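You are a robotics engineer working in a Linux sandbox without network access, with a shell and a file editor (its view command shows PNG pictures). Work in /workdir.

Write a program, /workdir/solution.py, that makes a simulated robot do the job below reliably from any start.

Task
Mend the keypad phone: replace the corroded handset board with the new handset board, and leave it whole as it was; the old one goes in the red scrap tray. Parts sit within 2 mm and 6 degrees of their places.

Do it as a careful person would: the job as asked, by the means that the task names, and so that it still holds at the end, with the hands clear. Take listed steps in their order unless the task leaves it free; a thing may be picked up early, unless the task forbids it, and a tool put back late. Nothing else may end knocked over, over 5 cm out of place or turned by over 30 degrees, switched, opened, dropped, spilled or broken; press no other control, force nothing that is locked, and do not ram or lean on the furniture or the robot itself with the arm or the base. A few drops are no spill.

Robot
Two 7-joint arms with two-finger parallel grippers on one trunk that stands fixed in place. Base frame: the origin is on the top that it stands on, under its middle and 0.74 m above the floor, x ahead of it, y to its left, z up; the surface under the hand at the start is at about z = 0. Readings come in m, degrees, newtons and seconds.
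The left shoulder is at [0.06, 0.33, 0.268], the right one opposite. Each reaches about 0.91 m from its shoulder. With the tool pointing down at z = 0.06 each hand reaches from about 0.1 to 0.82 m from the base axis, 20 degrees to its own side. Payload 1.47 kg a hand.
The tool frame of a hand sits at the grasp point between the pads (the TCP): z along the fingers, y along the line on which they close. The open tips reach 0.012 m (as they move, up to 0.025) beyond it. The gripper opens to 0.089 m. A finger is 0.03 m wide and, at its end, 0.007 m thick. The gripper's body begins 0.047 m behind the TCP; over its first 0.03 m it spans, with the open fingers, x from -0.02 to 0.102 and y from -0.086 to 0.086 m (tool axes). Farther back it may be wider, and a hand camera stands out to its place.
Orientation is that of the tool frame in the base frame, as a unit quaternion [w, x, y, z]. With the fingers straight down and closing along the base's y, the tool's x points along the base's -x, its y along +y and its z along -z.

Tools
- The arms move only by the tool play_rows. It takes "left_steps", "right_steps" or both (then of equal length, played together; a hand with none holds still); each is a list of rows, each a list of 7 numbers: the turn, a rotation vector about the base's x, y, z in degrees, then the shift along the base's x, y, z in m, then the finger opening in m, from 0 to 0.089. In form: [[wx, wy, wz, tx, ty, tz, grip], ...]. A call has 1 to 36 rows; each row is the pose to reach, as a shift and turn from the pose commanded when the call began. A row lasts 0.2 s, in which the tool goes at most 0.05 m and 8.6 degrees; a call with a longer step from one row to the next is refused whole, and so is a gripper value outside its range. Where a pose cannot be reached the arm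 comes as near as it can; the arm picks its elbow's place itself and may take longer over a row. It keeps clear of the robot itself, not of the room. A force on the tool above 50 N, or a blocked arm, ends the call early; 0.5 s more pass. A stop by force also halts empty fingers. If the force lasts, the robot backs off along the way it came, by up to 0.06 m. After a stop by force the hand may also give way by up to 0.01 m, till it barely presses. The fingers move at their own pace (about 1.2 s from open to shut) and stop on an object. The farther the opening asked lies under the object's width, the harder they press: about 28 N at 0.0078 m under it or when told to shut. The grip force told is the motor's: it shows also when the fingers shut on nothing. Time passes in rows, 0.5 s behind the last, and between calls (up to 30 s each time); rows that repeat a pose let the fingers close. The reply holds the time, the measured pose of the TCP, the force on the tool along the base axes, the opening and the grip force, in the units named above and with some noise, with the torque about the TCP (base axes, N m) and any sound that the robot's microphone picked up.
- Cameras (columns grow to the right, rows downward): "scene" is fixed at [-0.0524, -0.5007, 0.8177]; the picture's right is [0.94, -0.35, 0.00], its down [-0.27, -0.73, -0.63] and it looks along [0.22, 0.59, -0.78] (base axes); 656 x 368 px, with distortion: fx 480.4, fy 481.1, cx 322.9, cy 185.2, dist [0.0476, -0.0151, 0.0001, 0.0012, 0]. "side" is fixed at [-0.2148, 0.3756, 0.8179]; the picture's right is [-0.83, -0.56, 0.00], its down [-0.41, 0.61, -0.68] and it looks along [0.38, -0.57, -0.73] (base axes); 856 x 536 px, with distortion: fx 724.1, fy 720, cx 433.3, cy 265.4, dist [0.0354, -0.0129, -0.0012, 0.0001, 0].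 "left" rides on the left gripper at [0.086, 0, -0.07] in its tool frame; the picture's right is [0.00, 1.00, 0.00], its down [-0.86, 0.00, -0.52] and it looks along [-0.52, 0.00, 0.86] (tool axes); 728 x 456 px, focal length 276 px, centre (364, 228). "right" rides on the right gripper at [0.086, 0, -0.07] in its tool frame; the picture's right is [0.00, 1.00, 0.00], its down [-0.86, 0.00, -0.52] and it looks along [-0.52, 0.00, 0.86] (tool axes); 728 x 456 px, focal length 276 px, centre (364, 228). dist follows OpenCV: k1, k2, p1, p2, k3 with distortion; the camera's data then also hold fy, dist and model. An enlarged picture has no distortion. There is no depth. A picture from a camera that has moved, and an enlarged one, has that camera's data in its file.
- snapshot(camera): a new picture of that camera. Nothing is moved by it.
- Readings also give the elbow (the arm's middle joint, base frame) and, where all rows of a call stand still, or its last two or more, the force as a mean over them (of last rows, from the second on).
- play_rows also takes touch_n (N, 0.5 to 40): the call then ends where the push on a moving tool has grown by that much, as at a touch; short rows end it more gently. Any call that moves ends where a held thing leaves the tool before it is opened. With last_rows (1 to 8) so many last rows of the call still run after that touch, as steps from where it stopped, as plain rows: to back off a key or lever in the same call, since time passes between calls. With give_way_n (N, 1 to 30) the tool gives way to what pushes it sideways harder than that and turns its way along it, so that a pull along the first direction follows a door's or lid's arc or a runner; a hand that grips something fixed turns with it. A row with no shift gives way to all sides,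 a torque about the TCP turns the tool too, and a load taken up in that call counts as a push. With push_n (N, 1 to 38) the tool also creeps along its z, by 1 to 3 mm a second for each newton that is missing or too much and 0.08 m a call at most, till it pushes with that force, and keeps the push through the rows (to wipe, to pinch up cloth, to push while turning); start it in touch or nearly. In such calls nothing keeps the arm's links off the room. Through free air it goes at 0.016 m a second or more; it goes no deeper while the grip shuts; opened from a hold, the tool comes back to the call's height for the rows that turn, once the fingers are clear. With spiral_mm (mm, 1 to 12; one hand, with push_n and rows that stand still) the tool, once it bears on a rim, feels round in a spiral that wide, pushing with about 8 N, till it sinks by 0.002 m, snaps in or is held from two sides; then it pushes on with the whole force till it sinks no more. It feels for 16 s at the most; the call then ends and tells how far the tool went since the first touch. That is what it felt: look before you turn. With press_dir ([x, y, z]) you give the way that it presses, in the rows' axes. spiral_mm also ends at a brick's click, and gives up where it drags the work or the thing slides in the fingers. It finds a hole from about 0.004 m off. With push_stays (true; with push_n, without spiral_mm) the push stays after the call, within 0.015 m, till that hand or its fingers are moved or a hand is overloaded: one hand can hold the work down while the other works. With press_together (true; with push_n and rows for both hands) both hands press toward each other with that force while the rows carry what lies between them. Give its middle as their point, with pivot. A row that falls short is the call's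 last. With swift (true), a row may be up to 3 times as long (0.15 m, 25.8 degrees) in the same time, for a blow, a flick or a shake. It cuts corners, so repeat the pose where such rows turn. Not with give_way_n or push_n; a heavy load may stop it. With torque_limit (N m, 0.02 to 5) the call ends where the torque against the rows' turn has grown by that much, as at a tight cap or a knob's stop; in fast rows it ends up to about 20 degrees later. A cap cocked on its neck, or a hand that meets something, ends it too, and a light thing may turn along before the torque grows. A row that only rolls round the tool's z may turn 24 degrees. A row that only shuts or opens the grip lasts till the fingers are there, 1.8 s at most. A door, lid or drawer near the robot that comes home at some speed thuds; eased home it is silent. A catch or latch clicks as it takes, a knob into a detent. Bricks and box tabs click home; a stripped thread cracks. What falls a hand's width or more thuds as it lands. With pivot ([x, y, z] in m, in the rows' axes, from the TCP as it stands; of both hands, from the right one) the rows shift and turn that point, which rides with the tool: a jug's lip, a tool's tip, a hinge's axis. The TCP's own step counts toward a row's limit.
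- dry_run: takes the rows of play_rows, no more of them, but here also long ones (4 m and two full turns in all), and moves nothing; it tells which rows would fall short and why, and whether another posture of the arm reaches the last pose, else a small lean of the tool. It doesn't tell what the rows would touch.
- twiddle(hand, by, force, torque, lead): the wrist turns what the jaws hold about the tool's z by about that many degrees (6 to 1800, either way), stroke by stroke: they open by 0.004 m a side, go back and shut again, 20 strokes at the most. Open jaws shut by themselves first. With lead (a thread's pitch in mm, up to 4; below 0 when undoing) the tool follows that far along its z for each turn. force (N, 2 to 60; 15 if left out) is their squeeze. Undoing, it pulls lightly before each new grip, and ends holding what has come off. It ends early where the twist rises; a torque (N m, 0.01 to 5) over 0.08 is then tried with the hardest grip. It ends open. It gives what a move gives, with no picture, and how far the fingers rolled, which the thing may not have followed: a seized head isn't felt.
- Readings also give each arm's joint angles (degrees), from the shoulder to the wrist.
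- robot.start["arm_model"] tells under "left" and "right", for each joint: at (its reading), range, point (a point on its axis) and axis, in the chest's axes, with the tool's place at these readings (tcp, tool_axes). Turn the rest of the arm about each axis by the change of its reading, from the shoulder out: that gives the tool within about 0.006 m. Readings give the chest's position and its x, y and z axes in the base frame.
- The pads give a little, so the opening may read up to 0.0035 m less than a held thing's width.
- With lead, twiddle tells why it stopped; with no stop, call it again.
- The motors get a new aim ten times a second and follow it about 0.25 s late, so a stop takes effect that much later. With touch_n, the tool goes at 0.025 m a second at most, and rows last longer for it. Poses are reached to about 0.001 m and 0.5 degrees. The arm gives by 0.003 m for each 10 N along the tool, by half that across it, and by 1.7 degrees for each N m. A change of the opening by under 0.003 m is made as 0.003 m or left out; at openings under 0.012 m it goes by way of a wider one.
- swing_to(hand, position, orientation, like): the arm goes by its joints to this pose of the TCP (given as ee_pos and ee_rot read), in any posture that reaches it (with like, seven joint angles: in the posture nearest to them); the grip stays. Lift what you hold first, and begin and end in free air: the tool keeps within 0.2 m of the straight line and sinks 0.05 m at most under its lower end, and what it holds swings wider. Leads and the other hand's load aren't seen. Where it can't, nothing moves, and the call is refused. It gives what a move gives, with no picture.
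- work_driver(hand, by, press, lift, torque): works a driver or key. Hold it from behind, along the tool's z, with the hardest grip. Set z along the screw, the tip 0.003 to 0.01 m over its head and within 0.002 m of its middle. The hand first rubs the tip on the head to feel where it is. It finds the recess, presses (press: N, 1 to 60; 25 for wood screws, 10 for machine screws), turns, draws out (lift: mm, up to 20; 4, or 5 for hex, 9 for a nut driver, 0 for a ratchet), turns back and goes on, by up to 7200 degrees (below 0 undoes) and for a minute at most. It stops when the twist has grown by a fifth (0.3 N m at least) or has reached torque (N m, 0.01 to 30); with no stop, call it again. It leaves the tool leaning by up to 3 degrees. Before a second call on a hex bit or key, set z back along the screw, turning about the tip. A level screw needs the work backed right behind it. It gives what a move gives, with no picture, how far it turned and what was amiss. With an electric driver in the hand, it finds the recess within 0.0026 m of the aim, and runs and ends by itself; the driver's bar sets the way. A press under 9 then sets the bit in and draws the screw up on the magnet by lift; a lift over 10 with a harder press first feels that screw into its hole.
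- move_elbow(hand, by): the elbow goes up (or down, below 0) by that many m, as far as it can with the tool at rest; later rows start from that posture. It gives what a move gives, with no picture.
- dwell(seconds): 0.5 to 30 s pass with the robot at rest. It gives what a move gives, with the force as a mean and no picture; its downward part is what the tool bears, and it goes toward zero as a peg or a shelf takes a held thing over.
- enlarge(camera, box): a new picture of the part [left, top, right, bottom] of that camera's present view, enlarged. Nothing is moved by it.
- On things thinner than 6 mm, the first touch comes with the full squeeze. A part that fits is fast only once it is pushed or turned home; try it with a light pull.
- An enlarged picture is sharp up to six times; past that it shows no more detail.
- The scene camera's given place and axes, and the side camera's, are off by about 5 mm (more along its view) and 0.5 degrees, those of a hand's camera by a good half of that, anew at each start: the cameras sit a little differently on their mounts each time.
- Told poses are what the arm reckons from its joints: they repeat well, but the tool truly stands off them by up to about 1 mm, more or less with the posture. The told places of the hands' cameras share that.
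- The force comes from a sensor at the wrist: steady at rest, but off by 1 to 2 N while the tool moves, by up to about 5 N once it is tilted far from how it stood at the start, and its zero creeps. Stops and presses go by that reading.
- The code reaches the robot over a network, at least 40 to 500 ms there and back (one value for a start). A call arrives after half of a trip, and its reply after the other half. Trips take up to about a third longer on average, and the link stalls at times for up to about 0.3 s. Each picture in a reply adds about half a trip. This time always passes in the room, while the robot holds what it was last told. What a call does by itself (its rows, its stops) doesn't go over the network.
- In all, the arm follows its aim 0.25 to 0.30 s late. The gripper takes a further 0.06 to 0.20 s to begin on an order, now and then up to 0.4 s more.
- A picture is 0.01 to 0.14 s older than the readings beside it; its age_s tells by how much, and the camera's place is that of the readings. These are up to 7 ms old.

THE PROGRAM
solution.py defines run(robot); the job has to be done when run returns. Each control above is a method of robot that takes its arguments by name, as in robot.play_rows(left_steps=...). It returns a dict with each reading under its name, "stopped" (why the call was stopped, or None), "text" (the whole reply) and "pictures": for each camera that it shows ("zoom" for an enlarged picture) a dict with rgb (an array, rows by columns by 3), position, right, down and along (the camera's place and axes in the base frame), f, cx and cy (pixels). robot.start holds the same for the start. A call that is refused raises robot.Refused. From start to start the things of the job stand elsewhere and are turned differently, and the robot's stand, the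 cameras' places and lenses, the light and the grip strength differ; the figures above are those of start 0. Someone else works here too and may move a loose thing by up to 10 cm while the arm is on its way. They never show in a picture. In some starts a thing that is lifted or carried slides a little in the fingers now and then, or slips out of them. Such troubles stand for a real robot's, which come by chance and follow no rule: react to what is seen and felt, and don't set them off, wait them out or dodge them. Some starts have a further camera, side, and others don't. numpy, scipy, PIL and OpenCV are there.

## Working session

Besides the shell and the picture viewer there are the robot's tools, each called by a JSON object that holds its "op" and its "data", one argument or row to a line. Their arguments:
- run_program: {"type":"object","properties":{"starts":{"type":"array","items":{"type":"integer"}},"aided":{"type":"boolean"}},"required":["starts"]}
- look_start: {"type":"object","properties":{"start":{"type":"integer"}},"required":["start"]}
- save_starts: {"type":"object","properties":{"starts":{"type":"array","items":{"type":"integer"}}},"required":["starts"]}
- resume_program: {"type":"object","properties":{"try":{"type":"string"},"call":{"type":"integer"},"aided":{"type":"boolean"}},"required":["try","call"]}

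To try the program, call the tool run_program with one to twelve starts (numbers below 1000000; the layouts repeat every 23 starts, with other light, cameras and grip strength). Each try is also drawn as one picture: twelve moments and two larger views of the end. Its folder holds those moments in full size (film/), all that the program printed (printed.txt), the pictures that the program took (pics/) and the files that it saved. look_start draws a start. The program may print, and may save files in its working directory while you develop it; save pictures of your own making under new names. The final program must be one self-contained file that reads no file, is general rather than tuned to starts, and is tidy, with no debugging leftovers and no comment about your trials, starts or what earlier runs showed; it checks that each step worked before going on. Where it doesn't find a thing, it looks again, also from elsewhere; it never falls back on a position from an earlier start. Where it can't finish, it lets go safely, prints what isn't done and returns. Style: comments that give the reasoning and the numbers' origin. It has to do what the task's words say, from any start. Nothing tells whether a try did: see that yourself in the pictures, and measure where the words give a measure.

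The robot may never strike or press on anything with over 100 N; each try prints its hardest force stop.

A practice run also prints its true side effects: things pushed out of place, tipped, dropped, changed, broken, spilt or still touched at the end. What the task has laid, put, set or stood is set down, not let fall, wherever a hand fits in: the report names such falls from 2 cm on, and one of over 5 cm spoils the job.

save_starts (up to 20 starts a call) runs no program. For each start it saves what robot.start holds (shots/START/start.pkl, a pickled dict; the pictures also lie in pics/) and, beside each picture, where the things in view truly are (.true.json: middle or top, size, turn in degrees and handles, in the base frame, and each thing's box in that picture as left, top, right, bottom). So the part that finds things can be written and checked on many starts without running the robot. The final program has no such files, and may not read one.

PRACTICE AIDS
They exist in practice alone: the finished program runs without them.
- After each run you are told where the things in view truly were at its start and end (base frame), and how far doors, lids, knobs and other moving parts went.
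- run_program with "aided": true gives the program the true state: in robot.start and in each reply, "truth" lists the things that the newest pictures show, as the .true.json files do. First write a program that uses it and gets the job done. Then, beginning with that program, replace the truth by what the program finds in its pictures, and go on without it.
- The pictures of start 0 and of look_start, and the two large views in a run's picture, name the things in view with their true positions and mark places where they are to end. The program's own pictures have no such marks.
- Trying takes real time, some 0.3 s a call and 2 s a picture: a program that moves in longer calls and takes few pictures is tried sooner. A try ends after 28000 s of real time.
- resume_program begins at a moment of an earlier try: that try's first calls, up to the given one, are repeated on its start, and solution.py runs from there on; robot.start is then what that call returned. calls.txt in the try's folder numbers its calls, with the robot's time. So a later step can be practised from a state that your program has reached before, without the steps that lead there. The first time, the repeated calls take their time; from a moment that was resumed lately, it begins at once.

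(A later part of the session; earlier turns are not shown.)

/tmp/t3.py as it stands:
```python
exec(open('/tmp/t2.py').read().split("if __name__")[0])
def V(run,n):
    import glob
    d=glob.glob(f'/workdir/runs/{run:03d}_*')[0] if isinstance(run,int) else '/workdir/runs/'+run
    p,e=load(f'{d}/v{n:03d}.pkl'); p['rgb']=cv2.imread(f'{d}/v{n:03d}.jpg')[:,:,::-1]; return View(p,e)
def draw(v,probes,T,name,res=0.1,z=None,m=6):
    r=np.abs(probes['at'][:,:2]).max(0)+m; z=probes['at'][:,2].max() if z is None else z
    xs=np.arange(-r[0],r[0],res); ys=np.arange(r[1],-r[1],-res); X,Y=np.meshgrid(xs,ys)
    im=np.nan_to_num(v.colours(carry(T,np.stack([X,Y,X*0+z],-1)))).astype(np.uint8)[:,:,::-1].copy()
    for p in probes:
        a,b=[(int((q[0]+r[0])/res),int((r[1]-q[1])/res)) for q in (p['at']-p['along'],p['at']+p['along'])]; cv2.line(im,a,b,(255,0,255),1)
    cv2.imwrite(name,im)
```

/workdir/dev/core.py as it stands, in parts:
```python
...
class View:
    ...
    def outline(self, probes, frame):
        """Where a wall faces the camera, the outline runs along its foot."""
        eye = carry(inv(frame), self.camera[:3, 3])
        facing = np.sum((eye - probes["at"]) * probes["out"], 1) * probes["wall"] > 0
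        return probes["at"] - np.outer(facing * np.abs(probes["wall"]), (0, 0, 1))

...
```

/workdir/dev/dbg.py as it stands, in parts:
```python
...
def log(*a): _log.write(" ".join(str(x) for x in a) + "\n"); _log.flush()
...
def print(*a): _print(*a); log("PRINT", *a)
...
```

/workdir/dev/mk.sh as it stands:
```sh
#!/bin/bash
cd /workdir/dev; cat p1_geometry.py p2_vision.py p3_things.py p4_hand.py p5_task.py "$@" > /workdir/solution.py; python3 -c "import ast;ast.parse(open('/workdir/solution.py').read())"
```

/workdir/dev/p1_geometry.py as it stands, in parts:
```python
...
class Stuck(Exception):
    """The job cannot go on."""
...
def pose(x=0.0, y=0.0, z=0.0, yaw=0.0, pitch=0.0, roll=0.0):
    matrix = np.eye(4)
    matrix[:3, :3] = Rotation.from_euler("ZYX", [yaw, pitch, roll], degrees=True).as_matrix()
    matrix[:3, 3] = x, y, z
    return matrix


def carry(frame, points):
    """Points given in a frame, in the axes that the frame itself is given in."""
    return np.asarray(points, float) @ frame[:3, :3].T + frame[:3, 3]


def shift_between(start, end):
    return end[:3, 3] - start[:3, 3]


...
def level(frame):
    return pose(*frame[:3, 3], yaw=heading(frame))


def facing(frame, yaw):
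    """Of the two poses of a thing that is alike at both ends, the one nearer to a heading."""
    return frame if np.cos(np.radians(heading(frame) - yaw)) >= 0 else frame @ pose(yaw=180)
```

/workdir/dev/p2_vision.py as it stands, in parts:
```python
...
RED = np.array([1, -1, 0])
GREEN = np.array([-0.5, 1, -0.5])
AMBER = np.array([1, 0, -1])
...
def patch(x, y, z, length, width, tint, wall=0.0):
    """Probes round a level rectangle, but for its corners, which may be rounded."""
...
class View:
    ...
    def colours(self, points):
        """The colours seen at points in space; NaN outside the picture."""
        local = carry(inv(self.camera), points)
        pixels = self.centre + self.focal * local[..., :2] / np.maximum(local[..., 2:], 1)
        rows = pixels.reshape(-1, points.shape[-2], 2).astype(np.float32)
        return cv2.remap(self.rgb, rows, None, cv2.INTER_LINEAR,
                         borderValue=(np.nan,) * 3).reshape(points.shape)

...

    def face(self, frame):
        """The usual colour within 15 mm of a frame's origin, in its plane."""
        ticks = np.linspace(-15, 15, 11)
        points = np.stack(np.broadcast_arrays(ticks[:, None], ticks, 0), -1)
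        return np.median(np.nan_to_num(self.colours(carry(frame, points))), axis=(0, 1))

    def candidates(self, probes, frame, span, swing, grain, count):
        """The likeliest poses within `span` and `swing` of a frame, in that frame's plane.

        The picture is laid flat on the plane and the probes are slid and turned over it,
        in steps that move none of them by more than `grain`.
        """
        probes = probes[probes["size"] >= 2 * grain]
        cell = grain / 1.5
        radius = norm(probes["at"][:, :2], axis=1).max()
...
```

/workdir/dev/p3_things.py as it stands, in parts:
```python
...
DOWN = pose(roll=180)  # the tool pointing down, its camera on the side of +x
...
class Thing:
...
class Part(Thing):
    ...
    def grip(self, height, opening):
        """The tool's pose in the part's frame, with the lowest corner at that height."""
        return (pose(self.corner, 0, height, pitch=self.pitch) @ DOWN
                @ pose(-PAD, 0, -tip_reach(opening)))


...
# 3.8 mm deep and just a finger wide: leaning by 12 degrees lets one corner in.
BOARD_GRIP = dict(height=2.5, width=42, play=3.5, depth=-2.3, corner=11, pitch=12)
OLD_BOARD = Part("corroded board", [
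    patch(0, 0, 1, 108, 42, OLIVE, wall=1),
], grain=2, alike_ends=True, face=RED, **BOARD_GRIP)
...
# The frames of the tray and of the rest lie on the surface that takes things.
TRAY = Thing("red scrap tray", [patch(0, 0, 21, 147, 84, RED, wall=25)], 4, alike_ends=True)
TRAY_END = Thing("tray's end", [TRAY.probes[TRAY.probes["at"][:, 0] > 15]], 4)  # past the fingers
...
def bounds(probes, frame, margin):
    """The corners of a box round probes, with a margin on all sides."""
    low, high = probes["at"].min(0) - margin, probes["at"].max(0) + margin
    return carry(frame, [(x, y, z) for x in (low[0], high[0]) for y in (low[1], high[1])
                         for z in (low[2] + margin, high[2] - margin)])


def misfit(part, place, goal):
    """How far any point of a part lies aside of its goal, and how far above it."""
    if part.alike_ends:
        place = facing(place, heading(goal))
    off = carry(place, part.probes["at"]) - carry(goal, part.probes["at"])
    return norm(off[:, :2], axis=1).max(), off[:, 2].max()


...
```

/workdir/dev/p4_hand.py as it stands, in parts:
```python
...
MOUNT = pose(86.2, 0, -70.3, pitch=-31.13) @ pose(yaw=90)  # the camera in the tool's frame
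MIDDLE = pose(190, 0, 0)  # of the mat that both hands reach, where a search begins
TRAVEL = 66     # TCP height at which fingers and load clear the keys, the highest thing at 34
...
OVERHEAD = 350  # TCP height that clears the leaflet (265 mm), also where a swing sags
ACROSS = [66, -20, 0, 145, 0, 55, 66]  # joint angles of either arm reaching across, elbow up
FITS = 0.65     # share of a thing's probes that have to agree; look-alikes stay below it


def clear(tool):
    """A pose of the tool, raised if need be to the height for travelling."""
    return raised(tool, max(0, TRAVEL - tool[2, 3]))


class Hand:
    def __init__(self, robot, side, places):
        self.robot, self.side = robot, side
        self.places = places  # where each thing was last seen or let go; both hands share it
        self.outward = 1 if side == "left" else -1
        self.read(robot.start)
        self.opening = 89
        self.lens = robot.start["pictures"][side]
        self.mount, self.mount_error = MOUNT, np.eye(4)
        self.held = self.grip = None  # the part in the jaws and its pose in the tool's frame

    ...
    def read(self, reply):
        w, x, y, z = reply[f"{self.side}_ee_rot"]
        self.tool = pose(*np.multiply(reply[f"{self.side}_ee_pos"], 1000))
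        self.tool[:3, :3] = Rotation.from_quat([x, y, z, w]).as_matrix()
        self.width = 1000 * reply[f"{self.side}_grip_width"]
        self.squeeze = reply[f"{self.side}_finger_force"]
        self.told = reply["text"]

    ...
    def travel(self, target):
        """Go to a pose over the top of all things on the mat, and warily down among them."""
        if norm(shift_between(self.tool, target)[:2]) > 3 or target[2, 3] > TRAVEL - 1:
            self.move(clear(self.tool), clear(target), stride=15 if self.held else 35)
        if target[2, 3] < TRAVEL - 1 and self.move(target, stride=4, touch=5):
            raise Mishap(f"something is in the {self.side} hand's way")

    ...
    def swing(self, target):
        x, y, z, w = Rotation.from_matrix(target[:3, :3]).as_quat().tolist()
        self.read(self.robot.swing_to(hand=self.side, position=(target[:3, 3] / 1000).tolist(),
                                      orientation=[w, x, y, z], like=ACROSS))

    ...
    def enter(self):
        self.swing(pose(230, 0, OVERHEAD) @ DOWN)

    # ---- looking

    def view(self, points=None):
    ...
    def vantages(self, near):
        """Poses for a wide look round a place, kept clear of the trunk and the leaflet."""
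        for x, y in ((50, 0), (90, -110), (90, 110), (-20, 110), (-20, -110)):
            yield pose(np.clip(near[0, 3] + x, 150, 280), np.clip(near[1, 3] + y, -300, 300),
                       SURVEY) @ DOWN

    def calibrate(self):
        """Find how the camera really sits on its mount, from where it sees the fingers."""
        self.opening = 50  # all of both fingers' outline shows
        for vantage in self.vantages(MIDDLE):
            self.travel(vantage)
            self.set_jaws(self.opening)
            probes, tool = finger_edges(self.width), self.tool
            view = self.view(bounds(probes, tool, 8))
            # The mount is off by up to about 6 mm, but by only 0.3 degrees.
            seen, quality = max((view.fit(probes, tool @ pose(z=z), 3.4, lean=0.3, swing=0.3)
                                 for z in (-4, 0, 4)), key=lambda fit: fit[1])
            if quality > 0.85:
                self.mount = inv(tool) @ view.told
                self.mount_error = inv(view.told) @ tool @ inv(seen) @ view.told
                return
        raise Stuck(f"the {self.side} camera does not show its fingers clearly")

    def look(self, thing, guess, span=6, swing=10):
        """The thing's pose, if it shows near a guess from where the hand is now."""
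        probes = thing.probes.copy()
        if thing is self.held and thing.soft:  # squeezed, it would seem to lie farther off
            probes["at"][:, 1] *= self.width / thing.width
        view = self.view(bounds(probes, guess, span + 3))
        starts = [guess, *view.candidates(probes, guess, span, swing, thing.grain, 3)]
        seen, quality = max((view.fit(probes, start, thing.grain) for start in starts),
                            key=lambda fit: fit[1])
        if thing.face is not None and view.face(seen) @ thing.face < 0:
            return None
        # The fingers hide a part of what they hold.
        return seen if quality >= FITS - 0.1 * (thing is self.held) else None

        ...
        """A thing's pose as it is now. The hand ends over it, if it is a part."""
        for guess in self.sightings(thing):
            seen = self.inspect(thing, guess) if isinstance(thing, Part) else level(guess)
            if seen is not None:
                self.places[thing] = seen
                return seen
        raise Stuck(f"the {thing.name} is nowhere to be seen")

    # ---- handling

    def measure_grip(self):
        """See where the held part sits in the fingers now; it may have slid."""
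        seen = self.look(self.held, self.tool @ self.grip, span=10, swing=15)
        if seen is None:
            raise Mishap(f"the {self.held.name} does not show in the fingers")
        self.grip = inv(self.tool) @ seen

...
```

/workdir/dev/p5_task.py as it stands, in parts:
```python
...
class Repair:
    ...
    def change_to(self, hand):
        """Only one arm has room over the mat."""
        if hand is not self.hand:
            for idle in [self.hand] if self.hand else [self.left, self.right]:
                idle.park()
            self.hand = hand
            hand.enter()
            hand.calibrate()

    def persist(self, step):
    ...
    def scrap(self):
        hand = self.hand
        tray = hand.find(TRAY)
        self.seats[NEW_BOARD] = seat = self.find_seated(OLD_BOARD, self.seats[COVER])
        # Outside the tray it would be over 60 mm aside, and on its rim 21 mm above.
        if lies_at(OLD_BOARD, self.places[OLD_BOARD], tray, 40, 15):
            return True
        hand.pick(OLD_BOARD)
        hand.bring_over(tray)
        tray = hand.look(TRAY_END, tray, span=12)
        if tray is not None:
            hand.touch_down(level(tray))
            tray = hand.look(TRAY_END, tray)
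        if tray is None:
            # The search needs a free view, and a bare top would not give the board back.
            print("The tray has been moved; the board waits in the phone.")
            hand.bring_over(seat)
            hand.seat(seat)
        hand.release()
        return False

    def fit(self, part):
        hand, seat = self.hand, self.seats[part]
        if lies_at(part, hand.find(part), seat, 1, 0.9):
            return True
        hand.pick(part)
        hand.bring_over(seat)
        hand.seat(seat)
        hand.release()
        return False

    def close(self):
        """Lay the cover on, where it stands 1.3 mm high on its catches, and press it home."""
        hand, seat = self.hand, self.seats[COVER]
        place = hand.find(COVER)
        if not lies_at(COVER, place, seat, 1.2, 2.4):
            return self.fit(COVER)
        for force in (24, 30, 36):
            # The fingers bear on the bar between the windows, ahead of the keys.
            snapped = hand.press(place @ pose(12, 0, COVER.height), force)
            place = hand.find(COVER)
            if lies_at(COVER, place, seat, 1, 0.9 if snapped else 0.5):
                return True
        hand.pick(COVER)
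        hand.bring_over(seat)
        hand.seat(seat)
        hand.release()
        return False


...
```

View /tmp/b.png

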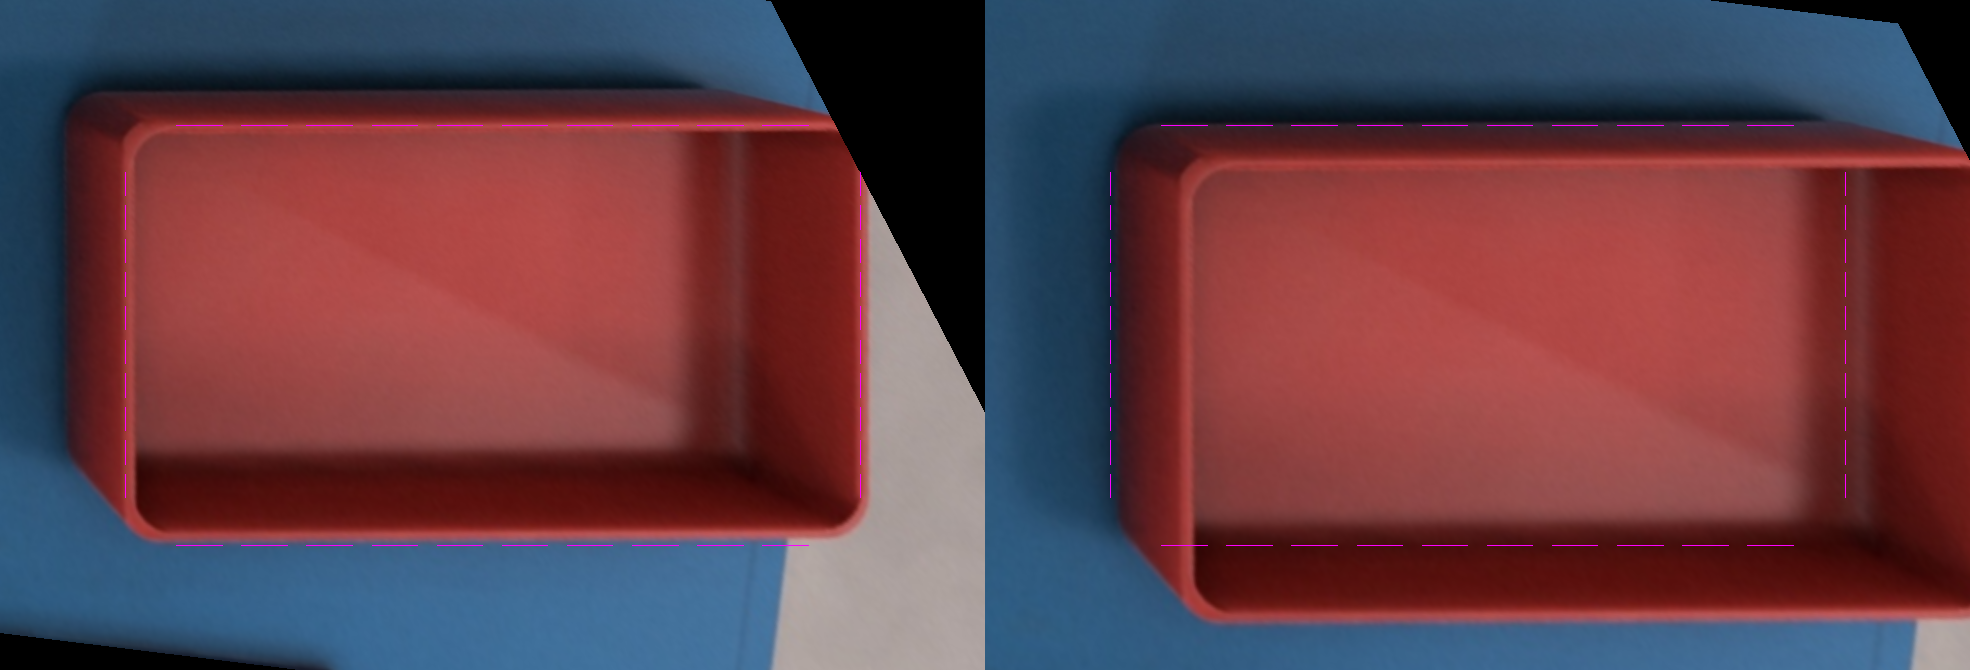

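```bash
cd /workdir/dev; cat > /tmp/sub.py <<'E'
def sub(f,a,b):
    f='/workdir/dev/'+f; s=open(f).read(); assert s.count(a)==1,(f,s.count(a),a); open(f,'w').write(s.replace(a,b))
def between(f,a,b,new):
    f='/workdir/dev/'+f; s=open(f).read(); i=s.index(a); j=s.index(b,i); open(f,'w').write(s[:i]+new+s[j:])
E
python3 - <<'E'
exec(open('/tmp/sub.py').read())
between('p2_vision.py','    def face(self','    def candidates','''    def face(self, probes, frame):
        """The mean colour within an outline."""
        points = probes["at"] * np.linspace((0, 0, 1), (0.9, 0.9, 1), 10)[:, None]
        return np.nan_to_num(self.colours(carry(frame, points))).mean((0, 1))

''')
sub('p3_things.py','width=42, play=3.5, depth=-2.3, corner=11, pitch=12)','width=42, play=3.5, depth=-2.3, corner=11, pitch=12, slack=2.6)')
between('p3_things.py','TRAY = Thing','TRAY_END','''TRAY = Thing("red scrap tray", [patch(0, 0, 21, 147, 84, RED, wall=25)], 4, alike_ends=True,
             face=SCARLET)
''')
sub('p2_vision.py','GREEN = np','SCARLET = np.array([1, -1.25, 0])  # cream has none of this\nGREEN = np')
sub('p4_hand.py','MIDDLE = pose(190, 0, 0)  # of the mat that both hands reach, where a search begins','MIDDLE = pose(245, 0, 0)  # of the mat that both hands reach, where a search begins')
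sub('p4_hand.py','look-alikes stay below it\n','''look-alikes stay below it
# Pitch and roll to try on a part that has slid or fallen: a fit catches about 2 degrees.
LEANS = [(0, 0), (4, 0), (-4, 0), (9, 0), (-9, 0), (0, 8), (0, -8), (15, 0), (-15, 0)]
''')
sub('p4_hand.py','for x, y in ((50, 0), (90, -110), (90, 110), (-20, 110), (-20, -110)):','for x, y in ((-10, 0), (-80, -110), (-80, 110), (50, -110), (50, 110)):')
between('p4_hand.py','    def look(self','    # ---- handling','''    def look(self, thing, guess, span=10, swing=15, expected=True):
        """The thing's pose, if it shows near a guess from where the hand is now.

        Fingers and glare may hide half of it, so less will do just where it is expected.
        """
        probes = thing.probes.copy()
        if thing is self.held and thing.soft:  # squeezed, it would seem to lie farther off
            probes["at"][:, 1] *= self.width / thing.width
        view = self.view(bounds(probes, guess, span + 3))
        fits = []
        for pitch, roll in LEANS if isinstance(thing, Part) else LEANS[:1]:
            frame = guess @ pose(pitch=pitch, roll=roll)
            starts = [frame, *view.candidates(probes, frame, span, swing, thing.grain, 3)]
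            fits += [view.fit(probes, start, thing.grain) for start in starts]
            seen, quality = max(fits, key=lambda fit: fit[1])
            if quality > FITS + 0.1:
                break
        if thing.face is not None and view.face(probes, seen) @ thing.face < 0:
            return None
        least = 0.4 if expected and misfit(thing, seen, guess)[0] < 2.5 else FITS
        return seen if quality >= least else None

    def inspect(self, thing, guess):
        """Go over a thing and measure it from there."""
        for _ in range(2):
            if isinstance(thing, Part):
                self.opening = thing.width + thing.play
                self.travel(clear(level(guess) @ thing.grip(thing.height + 8, thing.width)))
            else:
                self.travel(next(self.vantages(guess)))
            seen = self.look(thing, guess)
            if seen is None or norm(shift_between(guess, seen)) < 5:
                break
            guess = seen
        return seen

    def sightings(self, thing):
        """Likely poses of a thing: its last place, then what shows in wide views round it."""
        if thing in self.places:
            yield self.places[thing]
        grain = max(thing.grain, 1.4)  # a pixel of the wide view is about 1.2 mm
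        for vantage in self.vantages(self.places.get(thing, MIDDLE)):
            self.travel(vantage)
            view = self.view()
            # Things lie on the mat or a rest (2 to 14 mm high) or on the phone (26 mm).
            starts = [start for height in (7, 22) for start in view.candidates(
                thing.probes, pose(*vantage[:2, 3], height), 220, 180, grain, 6)]
            fits = [view.fit(thing.probes, start, grain) for start in starts]
            for guess, quality in sorted(fits, key=lambda fit: -fit[1])[:4]:
                if quality > 0.4:
                    self.travel(next(self.vantages(guess)))
                    seen = self.look(thing, guess, span=20, swing=20, expected=False)
                    if seen is not None:
                        # Either wrist turns well inward, and only a little outward.
                        yield facing(seen, -45 * self.outward) if thing.alike_ends else seen

    def find(self, thing):
        """A thing's pose as it is now. The hand ends over it."""
        for guess in self.sightings(thing):
            seen = self.inspect(thing, guess)
            if seen is not None:
                self.places[thing] = seen if isinstance(thing, Part) else level(seen)
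                return self.places[thing]
        raise Stuck(f"the {thing.name} is nowhere to be seen")

''')
sub('p4_hand.py','self.tool @ self.grip, span=10, swing=15)','self.tool @ self.grip)')
sub('p4_hand.py','''        self.mount, self.mount_error = MOUNT, np.eye(4)
''','''        self.mount, self.mount_error, self.calibrated = MOUNT, np.eye(4), False
''')
sub('p4_hand.py','''        self.swing(pose(230, 0, OVERHEAD) @ DOWN)
''','''        self.swing(pose(230, 0, OVERHEAD) @ DOWN)
        if not self.calibrated:
            self.calibrate()
''')
sub('p4_hand.py','''@ inv(seen) @ view.told
''','''@ inv(seen) @ view.told
                self.calibrated = True
''')
sub('p5_task.py','''            hand.calibrate()
''','')
sub('p5_task.py','hand.look(TRAY_END, tray, span=12)','hand.look(TRAY_END, tray, expected=False)')
sub('p5_task.py','tray = hand.look(TRAY_END, tray)','tray = hand.look(TRAY_END, tray, expected=False)')
sub('p5_task.py','seat, 1, 0.9):','seat, 1.5, 1.1):')
sub('p5_task.py','seat, 1.2, 2.4):','seat, 1.5, 2.4):')
sub('p5_task.py','seat, 1, 0.9 if','seat, 1.5, 0.9 if')
E
./mk.sh dbg.py
cat > /tmp/a6.py <<'E'
exec(open('/tmp/t3.py').read())
import re,glob
def looks(run,name):
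    out=[]
    for l in open(f'/workdir/runs/{run}/log.txt'):
        m=re.match(r'\s+look v(\d+) '+name+r' (\S.*?) q (.*)',l)
        if m and m[2]!='None': out.append((int(m[1]),[float(x) for x in re.split(r'[ |]',m[2][1:-1])],m[3]))
    return out
if __name__=='__main__':
  for s in range(5,13):
    run=f'020_start{s}'; r=[]
    for name,th in(('corroded board',OLD_BOARD),('new board',OLD_BOARD),('red scrap tray',TRAY),('cream rest',TRAY)):
        r.append([round(float(V(run,n).face(th.probes,pose(*p))@th.face)) for n,p,q in looks(run,name)][:8])
    print(s,r)
E
python3 /tmp/a6.py
```

```text
5 [[10, 10, 10, 11, 12], [-33, -18, -11, -10, -19, -21, -19, -19], [70, 25], [-26]]
6 [[18, 16, 17, 16, 20], [-28, -22, -18, -17, -24, -24, -24, -25], [78, 28], [-27]]
7 [[13, 12, 12, 13, 16], [-31, -17, -9, -8, -17, -17, -16, -16], [74, 24], [-32]]
8 [[13, 13, 13, 7, 6, 27, 27, 24], [], [-1, -4], [-21]]
9 [[12, 11, 12, 13, 14], [-27, -15, -6, -5, -12, -14, -18], [66, 25], [-30]]
10 [[10, 10, 8, 10, 12], [-35, -30, -28, -23, -27, -27, -28, -30], [65, 20], [-22]]
11 [[13, 13, 12, 14, 17], [-28, -23, -15, -14, -23], [72, 25], [-26]]
12 [[18, 16, 17, 17, 21], [-38, -18, -5, -17, -19, -19, -17, -17], [90, 30], [-33]]
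```

```bash
cd /workdir/dev; sed -i 's/\[1, -1.25, 0\]/[1, -1.3, 0]/' p2_vision.py; ./mk.sh dbg.py
```

```text
(no output)
```

{"op": "run_program", "data": {
  "starts": [5,6,7,8,9,10,11,12]
}}

```text
start 5: the program ran to its end; ended at 428 s after 261 calls; force stops 0; side effects: none; picture: runs/021_start5/film.png
truly, at the start (base frame, m): new handset board middle [0.066, -0.115, 0.015], turned -103.0 degrees; keypad middle [0.163, 0.0, 0.031], turned -90.0 degrees; small display middle [0.211, 0.0, 0.029], turned -90.0 degrees; front cover middle [0.19, 0.0, 0.029], turned -90.0 degrees; scrap top [0.216, -0.211, 0.006], turned -102.0 degrees; leaflet middle [0.478, 0.097, 0.133], turned -88.0 degrees; washer middle [0.247, -0.447, 0.015], turned -90.0 degrees; leaflet middle [0.469, -0.74, 0.133], turned -90.0 degrees; clamp jaw middle [0.18, -0.451, 0.015], turned -90.0 degrees; grey clamp rest middle [0.185, -0.515, 0.008], turned -90.0 degrees; red scrap tray middle [0.216, -0.211, 0.015], turned -102.0 degrees; cleaned circuit board middle [0.185, -0.545, 0.015], turned -90.0 degrees
truly, at the end (base frame, m): new handset board middle [0.19, 0.0, 0.027], turned -90.0 degrees; keypad middle [0.163, 0.0, 0.031], turned -90.0 degrees; small display middle [0.211, 0.0, 0.029], turned -90.0 degrees; receiver capsule middle [0.239, 0.0, 0.029], turned -90.0 degrees; front cover middle [0.19, 0.0, 0.029], turned -90.0 degrees; corroded handset board middle [0.216, -0.212, 0.007], turned 169.0 degrees; scrap top [0.217, -0.211, 0.006], turned -102.0 degrees; washer middle [0.247, -0.492, 0.015], turned -90.0 degrees; thumb nut middle [0.247, -0.56, 0.014], turned -90.0 degrees; washer middle [0.247, -0.447, 0.015], turned -90.0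 degrees; cleaned circuit board middle [0.185, -0.545, 0.015], turned -90.0 degrees; leaflet middle [0.469, -0.74, 0.133], turned -90.0 degrees; brown return box right front ear middle [0.271, 0.631, 0.002], turned to -0.0 degrees (shut 90.0, open 0.0); clamp jaw middle [0.18, -0.451, 0.015], turned -90.0 degrees; grey clamp rest middle [0.185, -0.515, 0.008], turned -90.0 degrees; mended orange phone middle [0.15, 0.465, 0.008], turned -90.0 degrees
truly, parts that move: brown return box right front ear turns from 90 (shut) to 0 (open) degrees: -0 at the start, -0 to -0 on the way, -0 at the end; brown return box inner wall turns from 90 (shut) to 0 (open) degrees: -0 at the start, -0 to -0 on the way, -0 at the end; brown return box wall top turns from 90 (shut) to 0 (open) degrees: -0 at the start, -0 to -0 on the way, -0 at the end; brown return box front wall turns from 90 (shut) to 0 (open) degrees: -0 at the start, -0 to -0 on the way, -0 at the end; brown return box right side turns from 90 (shut) to 0 (open) degrees: 0 at the start, 0 to 0 on the way, 0 at the end
Trying again: the receiver capsule slipped out of the fingers.

start 6: the program ran to its end; ended at 462 s after 273 calls; force stops 0; side effects: none; picture: runs/021_start6/film.png
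truly, at the start (base frame, m): new handset board middle [0.099, -0.148, 0.015], turned -85.0 degrees; keypad middle [0.163, 0.0, 0.031], turned -90.0 degrees; small display middle [0.211, 0.0, 0.029], turned -90.0 degrees; front cover middle [0.19, 0.0, 0.029], turned -90.0 degrees; scrap top [0.3, -0.17, 0.006], turned -111.0 degrees; leaflet middle [0.496, -0.033, 0.133], turned -91.0 degrees; red scrap tray middle [0.3, -0.17, 0.015], turned -111.0 degrees; cream cover rest middle [0.185, 0.185, 0.008], turned -90.0 degrees; washer middle [0.247, -0.447, 0.015], turned -90.0 degrees; washer middle [0.247, -0.492, 0.015], turned -90.0 degrees; clamp jaw middle [0.18, -0.451, 0.015], turned -90.0 degrees; purple board rest middle [0.102, -0.186, 0.008], turned -85.0 degrees; clamp jaw middle [0.12, -0.451, 0.015], turned -90.0 degrees
truly, at the end (base frame, m): new handset board middle [0.19, 0.0, 0.027], turned -90.0 degrees; keypad middle [0.163, 0.001, 0.031], turned -90.0 degrees; small display middle [0.211, 0.0, 0.029], turned -90.0 degrees; receiver capsule middle [0.24, 0.0, 0.029], turned -90.0 degrees; front cover middle [0.19, 0.0, 0.029], turned -90.0 degrees; corroded handset board middle [0.3, -0.171, 0.007], turned 159.0 degrees; scrap top [0.3, -0.17, 0.006], turned -111.0 degrees; washer middle [0.247, -0.492, 0.015], turned -90.0 degrees; thumb nut middle [0.247, -0.56, 0.014], turned -90.0 degrees; washer middle [0.247, -0.447, 0.015], turned -90.0 degrees; cleaned circuit board middle [0.185, -0.545, 0.015], turned -90.0 degrees; brown return box right front ear middle [0.271, 0.631, 0.002], turned to -0.0 degrees (shut 90.0, open 0.0); leaflet middle [0.469, -0.74, 0.133], turned -90.0 degrees; clamp jaw middle [0.18, -0.451, 0.015], turned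 -90.0 degrees; grey clamp rest middle [0.185, -0.515, 0.008], turned -90.0 degrees; mended orange phone middle [0.15, 0.465, 0.008], turned -90.0 degrees
truly, parts that move: brown return box right front ear turns from 90 (shut) to 0 (open) degrees: -0 at the start, -0 to -0 on the way, -0 at the end; brown return box inner wall turns from 90 (shut) to 0 (open) degrees: -0 at the start, -0 to -0 on the way, -0 at the end; brown return box wall top turns from 90 (shut) to 0 (open) degrees: -0 at the start, -0 to -0 on the way, -0 at the end; brown return box front wall turns from 90 (shut) to 0 (open) degrees: -0 at the start, -0 to -0 on the way, -0 at the end; brown return box right side turns from 90 (shut) to 0 (open) degrees: 0 at the start, 0 to 0 on the way, 0 at the end; brown return box left front ear turns from 90 (shut) to 0 (open) degrees: -0 at the start, -0 to -0 on the way, -0 at the end

start 7: the program ran to its end; ended at 256 s after 153 calls; force stops 0; side effects: none; picture: runs/021_start7/film.png
truly, at the start (base frame, m): new handset board middle [0.092, -0.113, 0.015], turned -100.0 degrees; keypad middle [0.163, 0.0, 0.031], turned -90.0 degrees; small display middle [0.211, 0.0, 0.029], turned -90.0 degrees; front cover middle [0.19, 0.0, 0.029], turned -90.0 degrees; scrap top [0.256, -0.219, 0.006], turned -93.0 degrees; leaflet middle [0.484, 0.052, 0.133], turned -96.0 degrees; red scrap tray middle [0.256, -0.219, 0.015], turned -93.0 degrees; washer middle [0.247, -0.447, 0.015], turned -90.0 degrees; washer middle [0.247, -0.492, 0.015], turned -90.0 degrees; cream cover rest middle [0.185, 0.185, 0.008], turned -90.0 degrees; clamp jaw middle [0.18, -0.451, 0.015], turned -90.0 degrees; thumb nut middle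 [0.247, -0.56, 0.014], turned -90.0 degrees
truly, at the end (base frame, m): new handset board middle [0.092, -0.113, 0.015], turned -100.0 degrees; keypad middle [0.161, 0.18, 0.01], turned -90.0 degrees; small display middle [0.249, 0.18, 0.009], turned -90.0 degrees; receiver capsule middle [0.218, 0.099, 0.004], turned 158.0 degrees; front cover middle [0.218, 0.238, 0.01], turned -90.0 degrees; corroded handset board middle [0.19, 0.0, 0.027], turned -90.0 degrees; scrap top [0.256, -0.219, 0.006], turned -93.0 degrees; washer middle [0.247, -0.492, 0.015], turned -90.0 degrees; thumb nut middle [0.247, -0.56, 0.014], turned -90.0 degrees; washer middle [0.247, -0.447, 0.015], turned -90.0 degrees; cleaned circuit board middle [0.185, -0.545, 0.015], turned -90.0 degrees; brown return box right front ear middle [0.271, 0.631, 0.002], turned to -0.0 degrees (shut 90.0, open 0.0); leaflet middle [0.469, -0.74, 0.133], turned -90.0 degrees; clamp jaw middle [0.18, -0.451, 0.015], turned -90.0 degrees; grey clamp rest middle [0.185, -0.515, 0.008], turned -90.0 degrees; mended orange phone middle [0.15, 0.465, 0.008], turned -90.0 degrees
truly, parts that move: brown return box right front ear turns from 90 (shut) to 0 (open) degrees: -0 at the start, -0 to -0 on the way, -0 at the end; brown return box inner wall turns from 90 (shut) to 0 (open) degrees: -0 at the start, -0 to -0 on the way, -0 at the end; brown return box front wall turns from 90 (shut) to 0 (open) degrees: -0 at the start, -0 to -0 on the way, -0 at the end; brown return box right side turns from 90 (shut) to 0 (open) degrees: 0 at the start, 0 to 0 on the way, 0 at the end
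Trying again: the receiver capsule slipped out of the fingers.
Trying again: the fingers stop 4.6 mm short of the receiver capsule.
Trying again: the fingers stop 4.6 mm short of the receiver capsule.
Trying again: the fingers stop 4.6 mm short of the receiver capsule.
Trying again: the fingers stop 4.5 mm short of the receiver capsule.
Trying again: the fingers stop 4.5 mm short of the receiver capsule.
Trying again: the fingers stop 4.6 mm short of the receiver capsule.
Trying again: the fingers stop 4.6 mm short of the receiver capsule.
Stopped: several tries did not do it. Not done: take off the receiver capsule; scrap the corroded board; fit the new board; put back the receiver capsule; put back the display; put back the keypad; click the front cover on.

start 8: the program ran to its end; ended at 469 s after 288 calls; force stops 0; side effects: none; picture: runs/021_start8/film.png
truly, at the start (base frame, m): new handset board middle [0.086, -0.101, 0.015], turned -89.0 degrees; keypad middle [0.163, 0.0, 0.031], turned -90.0 degrees; small display middle [0.211, 0.0, 0.029], turned -90.0 degrees; front cover middle [0.19, 0.0, 0.029], turned -90.0 degrees; scrap top [0.245, -0.216, 0.006], turned -83.0 degrees; leaflet middle [0.501, -0.09, 0.133], turned -91.0 degrees; red scrap tray middle [0.245, -0.216, 0.015], turned -83.0 degrees; washer middle [0.247, -0.447, 0.015], turned -90.0 degrees; washer middle [0.247, -0.492, 0.015], turned -90.0 degrees; clamp jaw middle [0.18, -0.451, 0.015], turned -90.0 degrees
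truly, at the end (base frame, m): new handset board middle [0.19, 0.0, 0.027], turned -90.0 degrees; keypad middle [0.163, 0.0, 0.031], turned -90.0 degrees; small display middle [0.212, 0.0, 0.029], turned -90.0 degrees; receiver capsule middle [0.24, 0.0, 0.029], turned -90.0 degrees; front cover middle [0.19, 0.0, 0.029], turned -90.0 degrees; corroded handset board middle [0.245, -0.217, 0.007], turned -173.0 degrees; scrap top [0.245, -0.217, 0.006], turned -83.0 degrees; washer middle [0.247, -0.492, 0.015], turned -90.0 degrees; thumb nut middle [0.247, -0.56, 0.014], turned -90.0 degrees; washer middle [0.247, -0.447, 0.015], turned -90.0 degrees; cleaned circuit board middle [0.185, -0.545, 0.015], turned -90.0 degrees; leaflet middle [0.469, -0.74, 0.133], turned -90.0 degrees; brown return box right front ear middle [0.271, 0.631, 0.002], turned to -0.0 degrees (shut 90.0, open 0.0); clamp jaw middle [0.18, -0.451, 0.015], turned -90.0 degrees; grey clamp rest middle [0.185, -0.515, 0.008], turned -90.0 degrees; mended orange phone middle [0.15, 0.465, 0.008], turned -90.0 degrees
truly, parts that move: brown return box right front ear turns from 90 (shut) to 0 (open) degrees: -0 at the start, -0 to -0 on the way, -0 at the end; brown return box inner wall turns from 90 (shut) to 0 (open) degrees: -0 at the start, -0 to -0 on the way, -0 at the end; brown return box front wall turns from 90 (shut) to 0 (open) degrees: -0 at the start, -0 to -0 on the way, -0 at the end; brown return box right side turns from 90 (shut) to 0 (open) degrees: 0 at the start, 0 to 0 on the way, 0 at the end; brown return box left front ear turns from 90 (shut) to 0 (open) degrees: -0 at the start, -0 to -0 on the way, -0 at the end
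Trying again: the right hand cannot reach there.

start 9: the program ran to its end; ended at 473 s after 279 calls; force stops 0; side effects: none; picture: runs/021_start9/film.png
truly, at the start (base frame, m): new handset board middle [0.074, -0.14, 0.015], turned -101.0 degrees; keypad middle [0.163, 0.0, 0.031], turned -90.0 degrees; small display middle [0.211, 0.0, 0.029], turned -90.0 degrees; front cover middle [0.19, 0.0, 0.029], turned -90.0 degrees; scrap top [0.243, -0.193, 0.006], turned -89.0 degrees; leaflet middle [0.502, 0.047, 0.133], turned -96.0 degrees; washer middle [0.247, -0.447, 0.015], turned -90.0 degrees; red scrap tray middle [0.243, -0.193, 0.015], turned -89.0 degrees; washer middle [0.247, -0.492, 0.015], turned -90.0 degrees; clamp jaw middle [0.18, -0.451, 0.015], turned -90.0 degrees; cream cover rest middle [0.185, 0.185, 0.008], turned -90.0 degrees; thumb nut middle [0.247, -0.56, 0.014], turned -90.0 degrees; grey clamp rest middle [0.185, -0.515, 0.008], turned -90.0 degrees; clamp jaw middle [0.12, -0.451, 0.015], turned -90.0 degrees; cleaned circuit board middle [0.185, -0.545, 0.015], turned -90.0 degrees
truly, at the end (base frame, m): new handset board middle [0.19, 0.0, 0.027], turned -90.0 degrees; keypad middle [0.163, 0.0, 0.031], turned -90.0 degrees; small display middle [0.212, 0.0, 0.029], turned -90.0 degrees; receiver capsule middle [0.24, 0.0, 0.029], turned -90.0 degrees; front cover middle [0.19, 0.0, 0.029], turned -90.0 degrees; corroded handset board middle [0.243, -0.195, 0.007], turned -179.0 degrees; scrap top [0.243, -0.193, 0.006], turned -89.0 degrees; washer middle [0.247, -0.492, 0.015], turned -90.0 degrees; thumb nut middle [0.247, -0.56, 0.014], turned -90.0 degrees; washer middle [0.247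, -0.447, 0.015], turned -90.0 degrees; cleaned circuit board middle [0.185, -0.545, 0.015], turned -90.0 degrees; leaflet middle [0.469, -0.74, 0.133], turned -90.0 degrees; clamp jaw middle [0.18, -0.451, 0.015], turned -90.0 degrees; grey clamp rest middle [0.185, -0.515, 0.008], turned -90.0 degrees; mended orange phone middle [0.15, 0.465, 0.008], turned -90.0 degrees; brown return box inner wall middle [0.15, 0.577, 0.002], turned to -0.0 degrees (shut 90.0, open 0.0)
truly, parts that move: brown return box inner wall turns from 90 (shut) to 0 (open) degrees: -0 at the start, -0 to -0 on the way, -0 at the end; brown return box wall top turns from 90 (shut) to 0 (open) degrees: -0 at the start, -0 to -0 on the way, -0 at the end; brown return box front wall turns from 90 (shut) to 0 (open) degrees: -0 at the start, -0 to -0 on the way, -0 at the end; brown return box left front ear turns from 90 (shut) to 0 (open) degrees: -0 at the start, -0 to -0 on the way, -0 at the end

start 10: the program ran to its end; ended at 540 s after 268 calls; force stops 0; side effects: none; picture: runs/021_start10/film.png
truly, at the start (base frame, m): new handset board middle [0.052, -0.146, 0.015], turned -92.0 degrees; keypad middle [0.163, 0.0, 0.031], turned -90.0 degrees; small display middle [0.211, 0.0, 0.029], turned -90.0 degrees; front cover middle [0.19, 0.0, 0.029], turned -90.0 degrees; scrap top [0.268, -0.143, 0.006], turned -102.0 degrees; leaflet middle [0.459, -0.096, 0.133], turned -95.0 degrees; red scrap tray middle [0.268, -0.143, 0.015], turned -102.0 degrees; cream cover rest middle [0.185, 0.185, 0.008], turned -90.0 degrees; washer middle [0.247, -0.447, 0.015], turned -90.0 degrees; clamp jaw middle [0.18, -0.451, 0.015], turned -90.0 degrees
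truly, at the end (base frame, m): new handset board middle [0.19, 0.0, 0.027], turned -90.0 degrees; keypad middle [0.163, 0.0, 0.031], turned -90.0 degrees; small display middle [0.212, 0.0, 0.029], turned -90.0 degrees; receiver capsule middle [0.239, 0.0, 0.029], turned -90.0 degrees; front cover middle [0.19, 0.0, 0.029], turned -90.0 degrees; corroded handset board middle [0.267, -0.144, 0.007], turned 168.0 degrees; scrap top [0.268, -0.143, 0.006], turned -102.0 degrees; washer middle [0.247, -0.492, 0.015], turned -90.0 degrees; thumb nut middle [0.247, -0.56, 0.014], turned -90.0 degrees; washer middle [0.247, -0.447, 0.015], turned -90.0 degrees; cleaned circuit board middle [0.185, -0.545, 0.015], turned -90.0 degrees; brown return box right front ear middle [0.271, 0.631, 0.002], turned to -0.0 degrees (shut 90.0, open 0.0); leaflet middle [0.469, -0.74, 0.133], turned -90.0 degrees; clamp jaw middle [0.18, -0.451, 0.015], turned -90.0 degrees; grey clamp rest middle [0.185, -0.515, 0.008], turned -90.0 degrees; mended orange phone middle [0.15, 0.465, 0.008], turned -90.0 degrees
truly, parts that move: brown return box right front ear turns from 90 (shut) to 0 (open) degrees: -0 at the start, -0 to -0 on the way, -0 at the end; brown return box inner wall turns from 90 (shut) to 0 (open) degrees: -0 at the start, -0 to -0 on the way, -0 at the end; brown return box wall top turns from 90 (shut) to 0 (open) degrees: -0 at the start, -0 to -0 on the way, -0 at the end; brown return box front wall turns from 90 (shut) to 0 (open) degrees: -0 at the start, -0 to -0 on the way, -0 at the end; brown return box right side turns from 90 (shut) to 0 (open) degrees: 0 at the start, 0 to 0 on the way, 0 at the end
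Trying again: the right hand cannot reach there.

start 11: the program ran to its end; ended at 445 s after 274 calls; force stops 0; side effects: none; picture: runs/021_start11/film.png
truly, at the start (base frame, m): new handset board middle [0.079, -0.15, 0.015], turned -94.0 degrees; keypad middle [0.163, 0.0, 0.031], turned -90.0 degrees; small display middle [0.211, 0.0, 0.029], turned -90.0 degrees; front cover middle [0.19, 0.0, 0.029], turned -90.0 degrees; scrap top [0.248, -0.181, 0.006], turned -88.0 degrees; leaflet middle [0.474, 0.015, 0.133], turned -83.0 degrees; red scrap tray middle [0.248, -0.181, 0.015], turned -88.0 degrees; clamp jaw middle [0.18, -0.451, 0.015], turned -90.0 degrees; thumb nut middle [0.247, -0.56, 0.014], turned -90.0 degrees; cream cover rest middle [0.185, 0.185, 0.008], turned -90.0 degrees; grey clamp rest middle [0.185, -0.515, 0.008], turned -90.0 degrees; leaflet middle [0.469, -0.74, 0.133], turned -90.0 degrees
truly, at the end (base frame, m): new handset board middle [0.19, 0.0, 0.027], turned -90.0 degrees; keypad middle [0.163, 0.0, 0.031], turned -90.0 degrees; small display middle [0.211, 0.0, 0.029], turned -90.0 degrees; receiver capsule middle [0.239, 0.0, 0.029], turned -90.0 degrees; front cover middle [0.19, 0.0, 0.029], turned -90.0 degrees; corroded handset board middle [0.248, -0.182, 0.007], turned -178.0 degrees; scrap top [0.248, -0.181, 0.006], turned -88.0 degrees; washer middle [0.247, -0.492, 0.015], turned -90.0 degrees; thumb nut middle [0.247, -0.56, 0.014], turned -90.0 degrees; washer middle [0.247, -0.447, 0.015], turned -90.0 degrees; cleaned circuit board middle [0.185, -0.545, 0.015], turned -90.0 degrees; leaflet middle [0.469, -0.74, 0.133], turned -90.0 degrees; clamp jaw middle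 [0.18, -0.451, 0.015], turned -90.0 degrees; grey clamp rest middle [0.185, -0.515, 0.008], turned -90.0 degrees; mended orange phone middle [0.15, 0.465, 0.008], turned -90.0 degrees; copper heat sink middle [0.12, -0.555, 0.012], turned -90.0 degrees

start 12: the program ran to its end; ended at 478 s after 303 calls; force stops 0; side effects: none; picture: runs/021_start12/film.png
truly, at the start (base frame, m): new handset board middle [0.092, -0.117, 0.015], turned -102.0 degrees; keypad middle [0.163, 0.0, 0.031], turned -90.0 degrees; small display middle [0.211, 0.0, 0.029], turned -90.0 degrees; front cover middle [0.19, 0.0, 0.029], turned -90.0 degrees; scrap top [0.245, -0.2, 0.006], turned -79.0 degrees; leaflet middle [0.463, -0.102, 0.133], turned -85.0 degrees; red scrap tray middle [0.245, -0.2, 0.015], turned -79.0 degrees; washer middle [0.247, -0.447, 0.015], turned -90.0 degrees; washer middle [0.247, -0.492, 0.015], turned -90.0 degrees; cream cover rest middle [0.185, 0.185, 0.008], turned -90.0 degrees; clamp jaw middle [0.18, -0.451, 0.015], turned -90.0 degrees; thumb nut middle [0.247, -0.56, 0.014], turned -90.0 degrees; grey clamp rest middle [0.185, -0.515, 0.008], turned -90.0 degrees; clamp jaw middle [0.12, -0.451, 0.015], turned -90.0 degrees; cleaned circuit board middle [0.185, -0.545, 0.015], turned -90.0 degrees; purple board rest middle [0.084, -0.155, 0.008], turned -102.0 degrees
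truly, at the end (base frame, m): new handset board middle [0.19, 0.0, 0.027], turned -90.0 degrees; keypad middle [0.163, 0.0, 0.031], turned -90.0 degrees; small display middle [0.211, 0.0, 0.029], turned -90.0 degrees; receiver capsule middle [0.239, 0.0, 0.029], turned -90.0 degrees; front cover middle [0.19, 0.0, 0.029], turned -90.0 degrees; corroded handset board middle [0.245, -0.201, 0.007], turned -169.0 degrees; scrap top [0.245, -0.2, 0.006], turned -79.0 degrees; washer middle [0.247, -0.492, 0.015], turned -90.0 degrees; thumb nut middle [0.247, -0.56, 0.014], turned -90.0 degrees; washer middle [0.247, -0.447, 0.015], turned -90.0 degrees; cleaned circuit board middle [0.185, -0.545, 0.015], turned -90.0 degrees; leaflet middle [0.469, -0.74, 0.133], turned -90.0 degrees; clamp jaw middle [0.18, -0.451, 0.015], turned -90.0 degrees; grey clamp rest middle [0.185, -0.515, 0.008], turned -90.0 degrees; copper heat sink middle [0.12, -0.555, 0.012], turned -90.0 degrees; clamp jaw middle [0.12, -0.451, 0.015], turned -90.0 degrees
Trying again: the keypad slipped out of the fingers.
```

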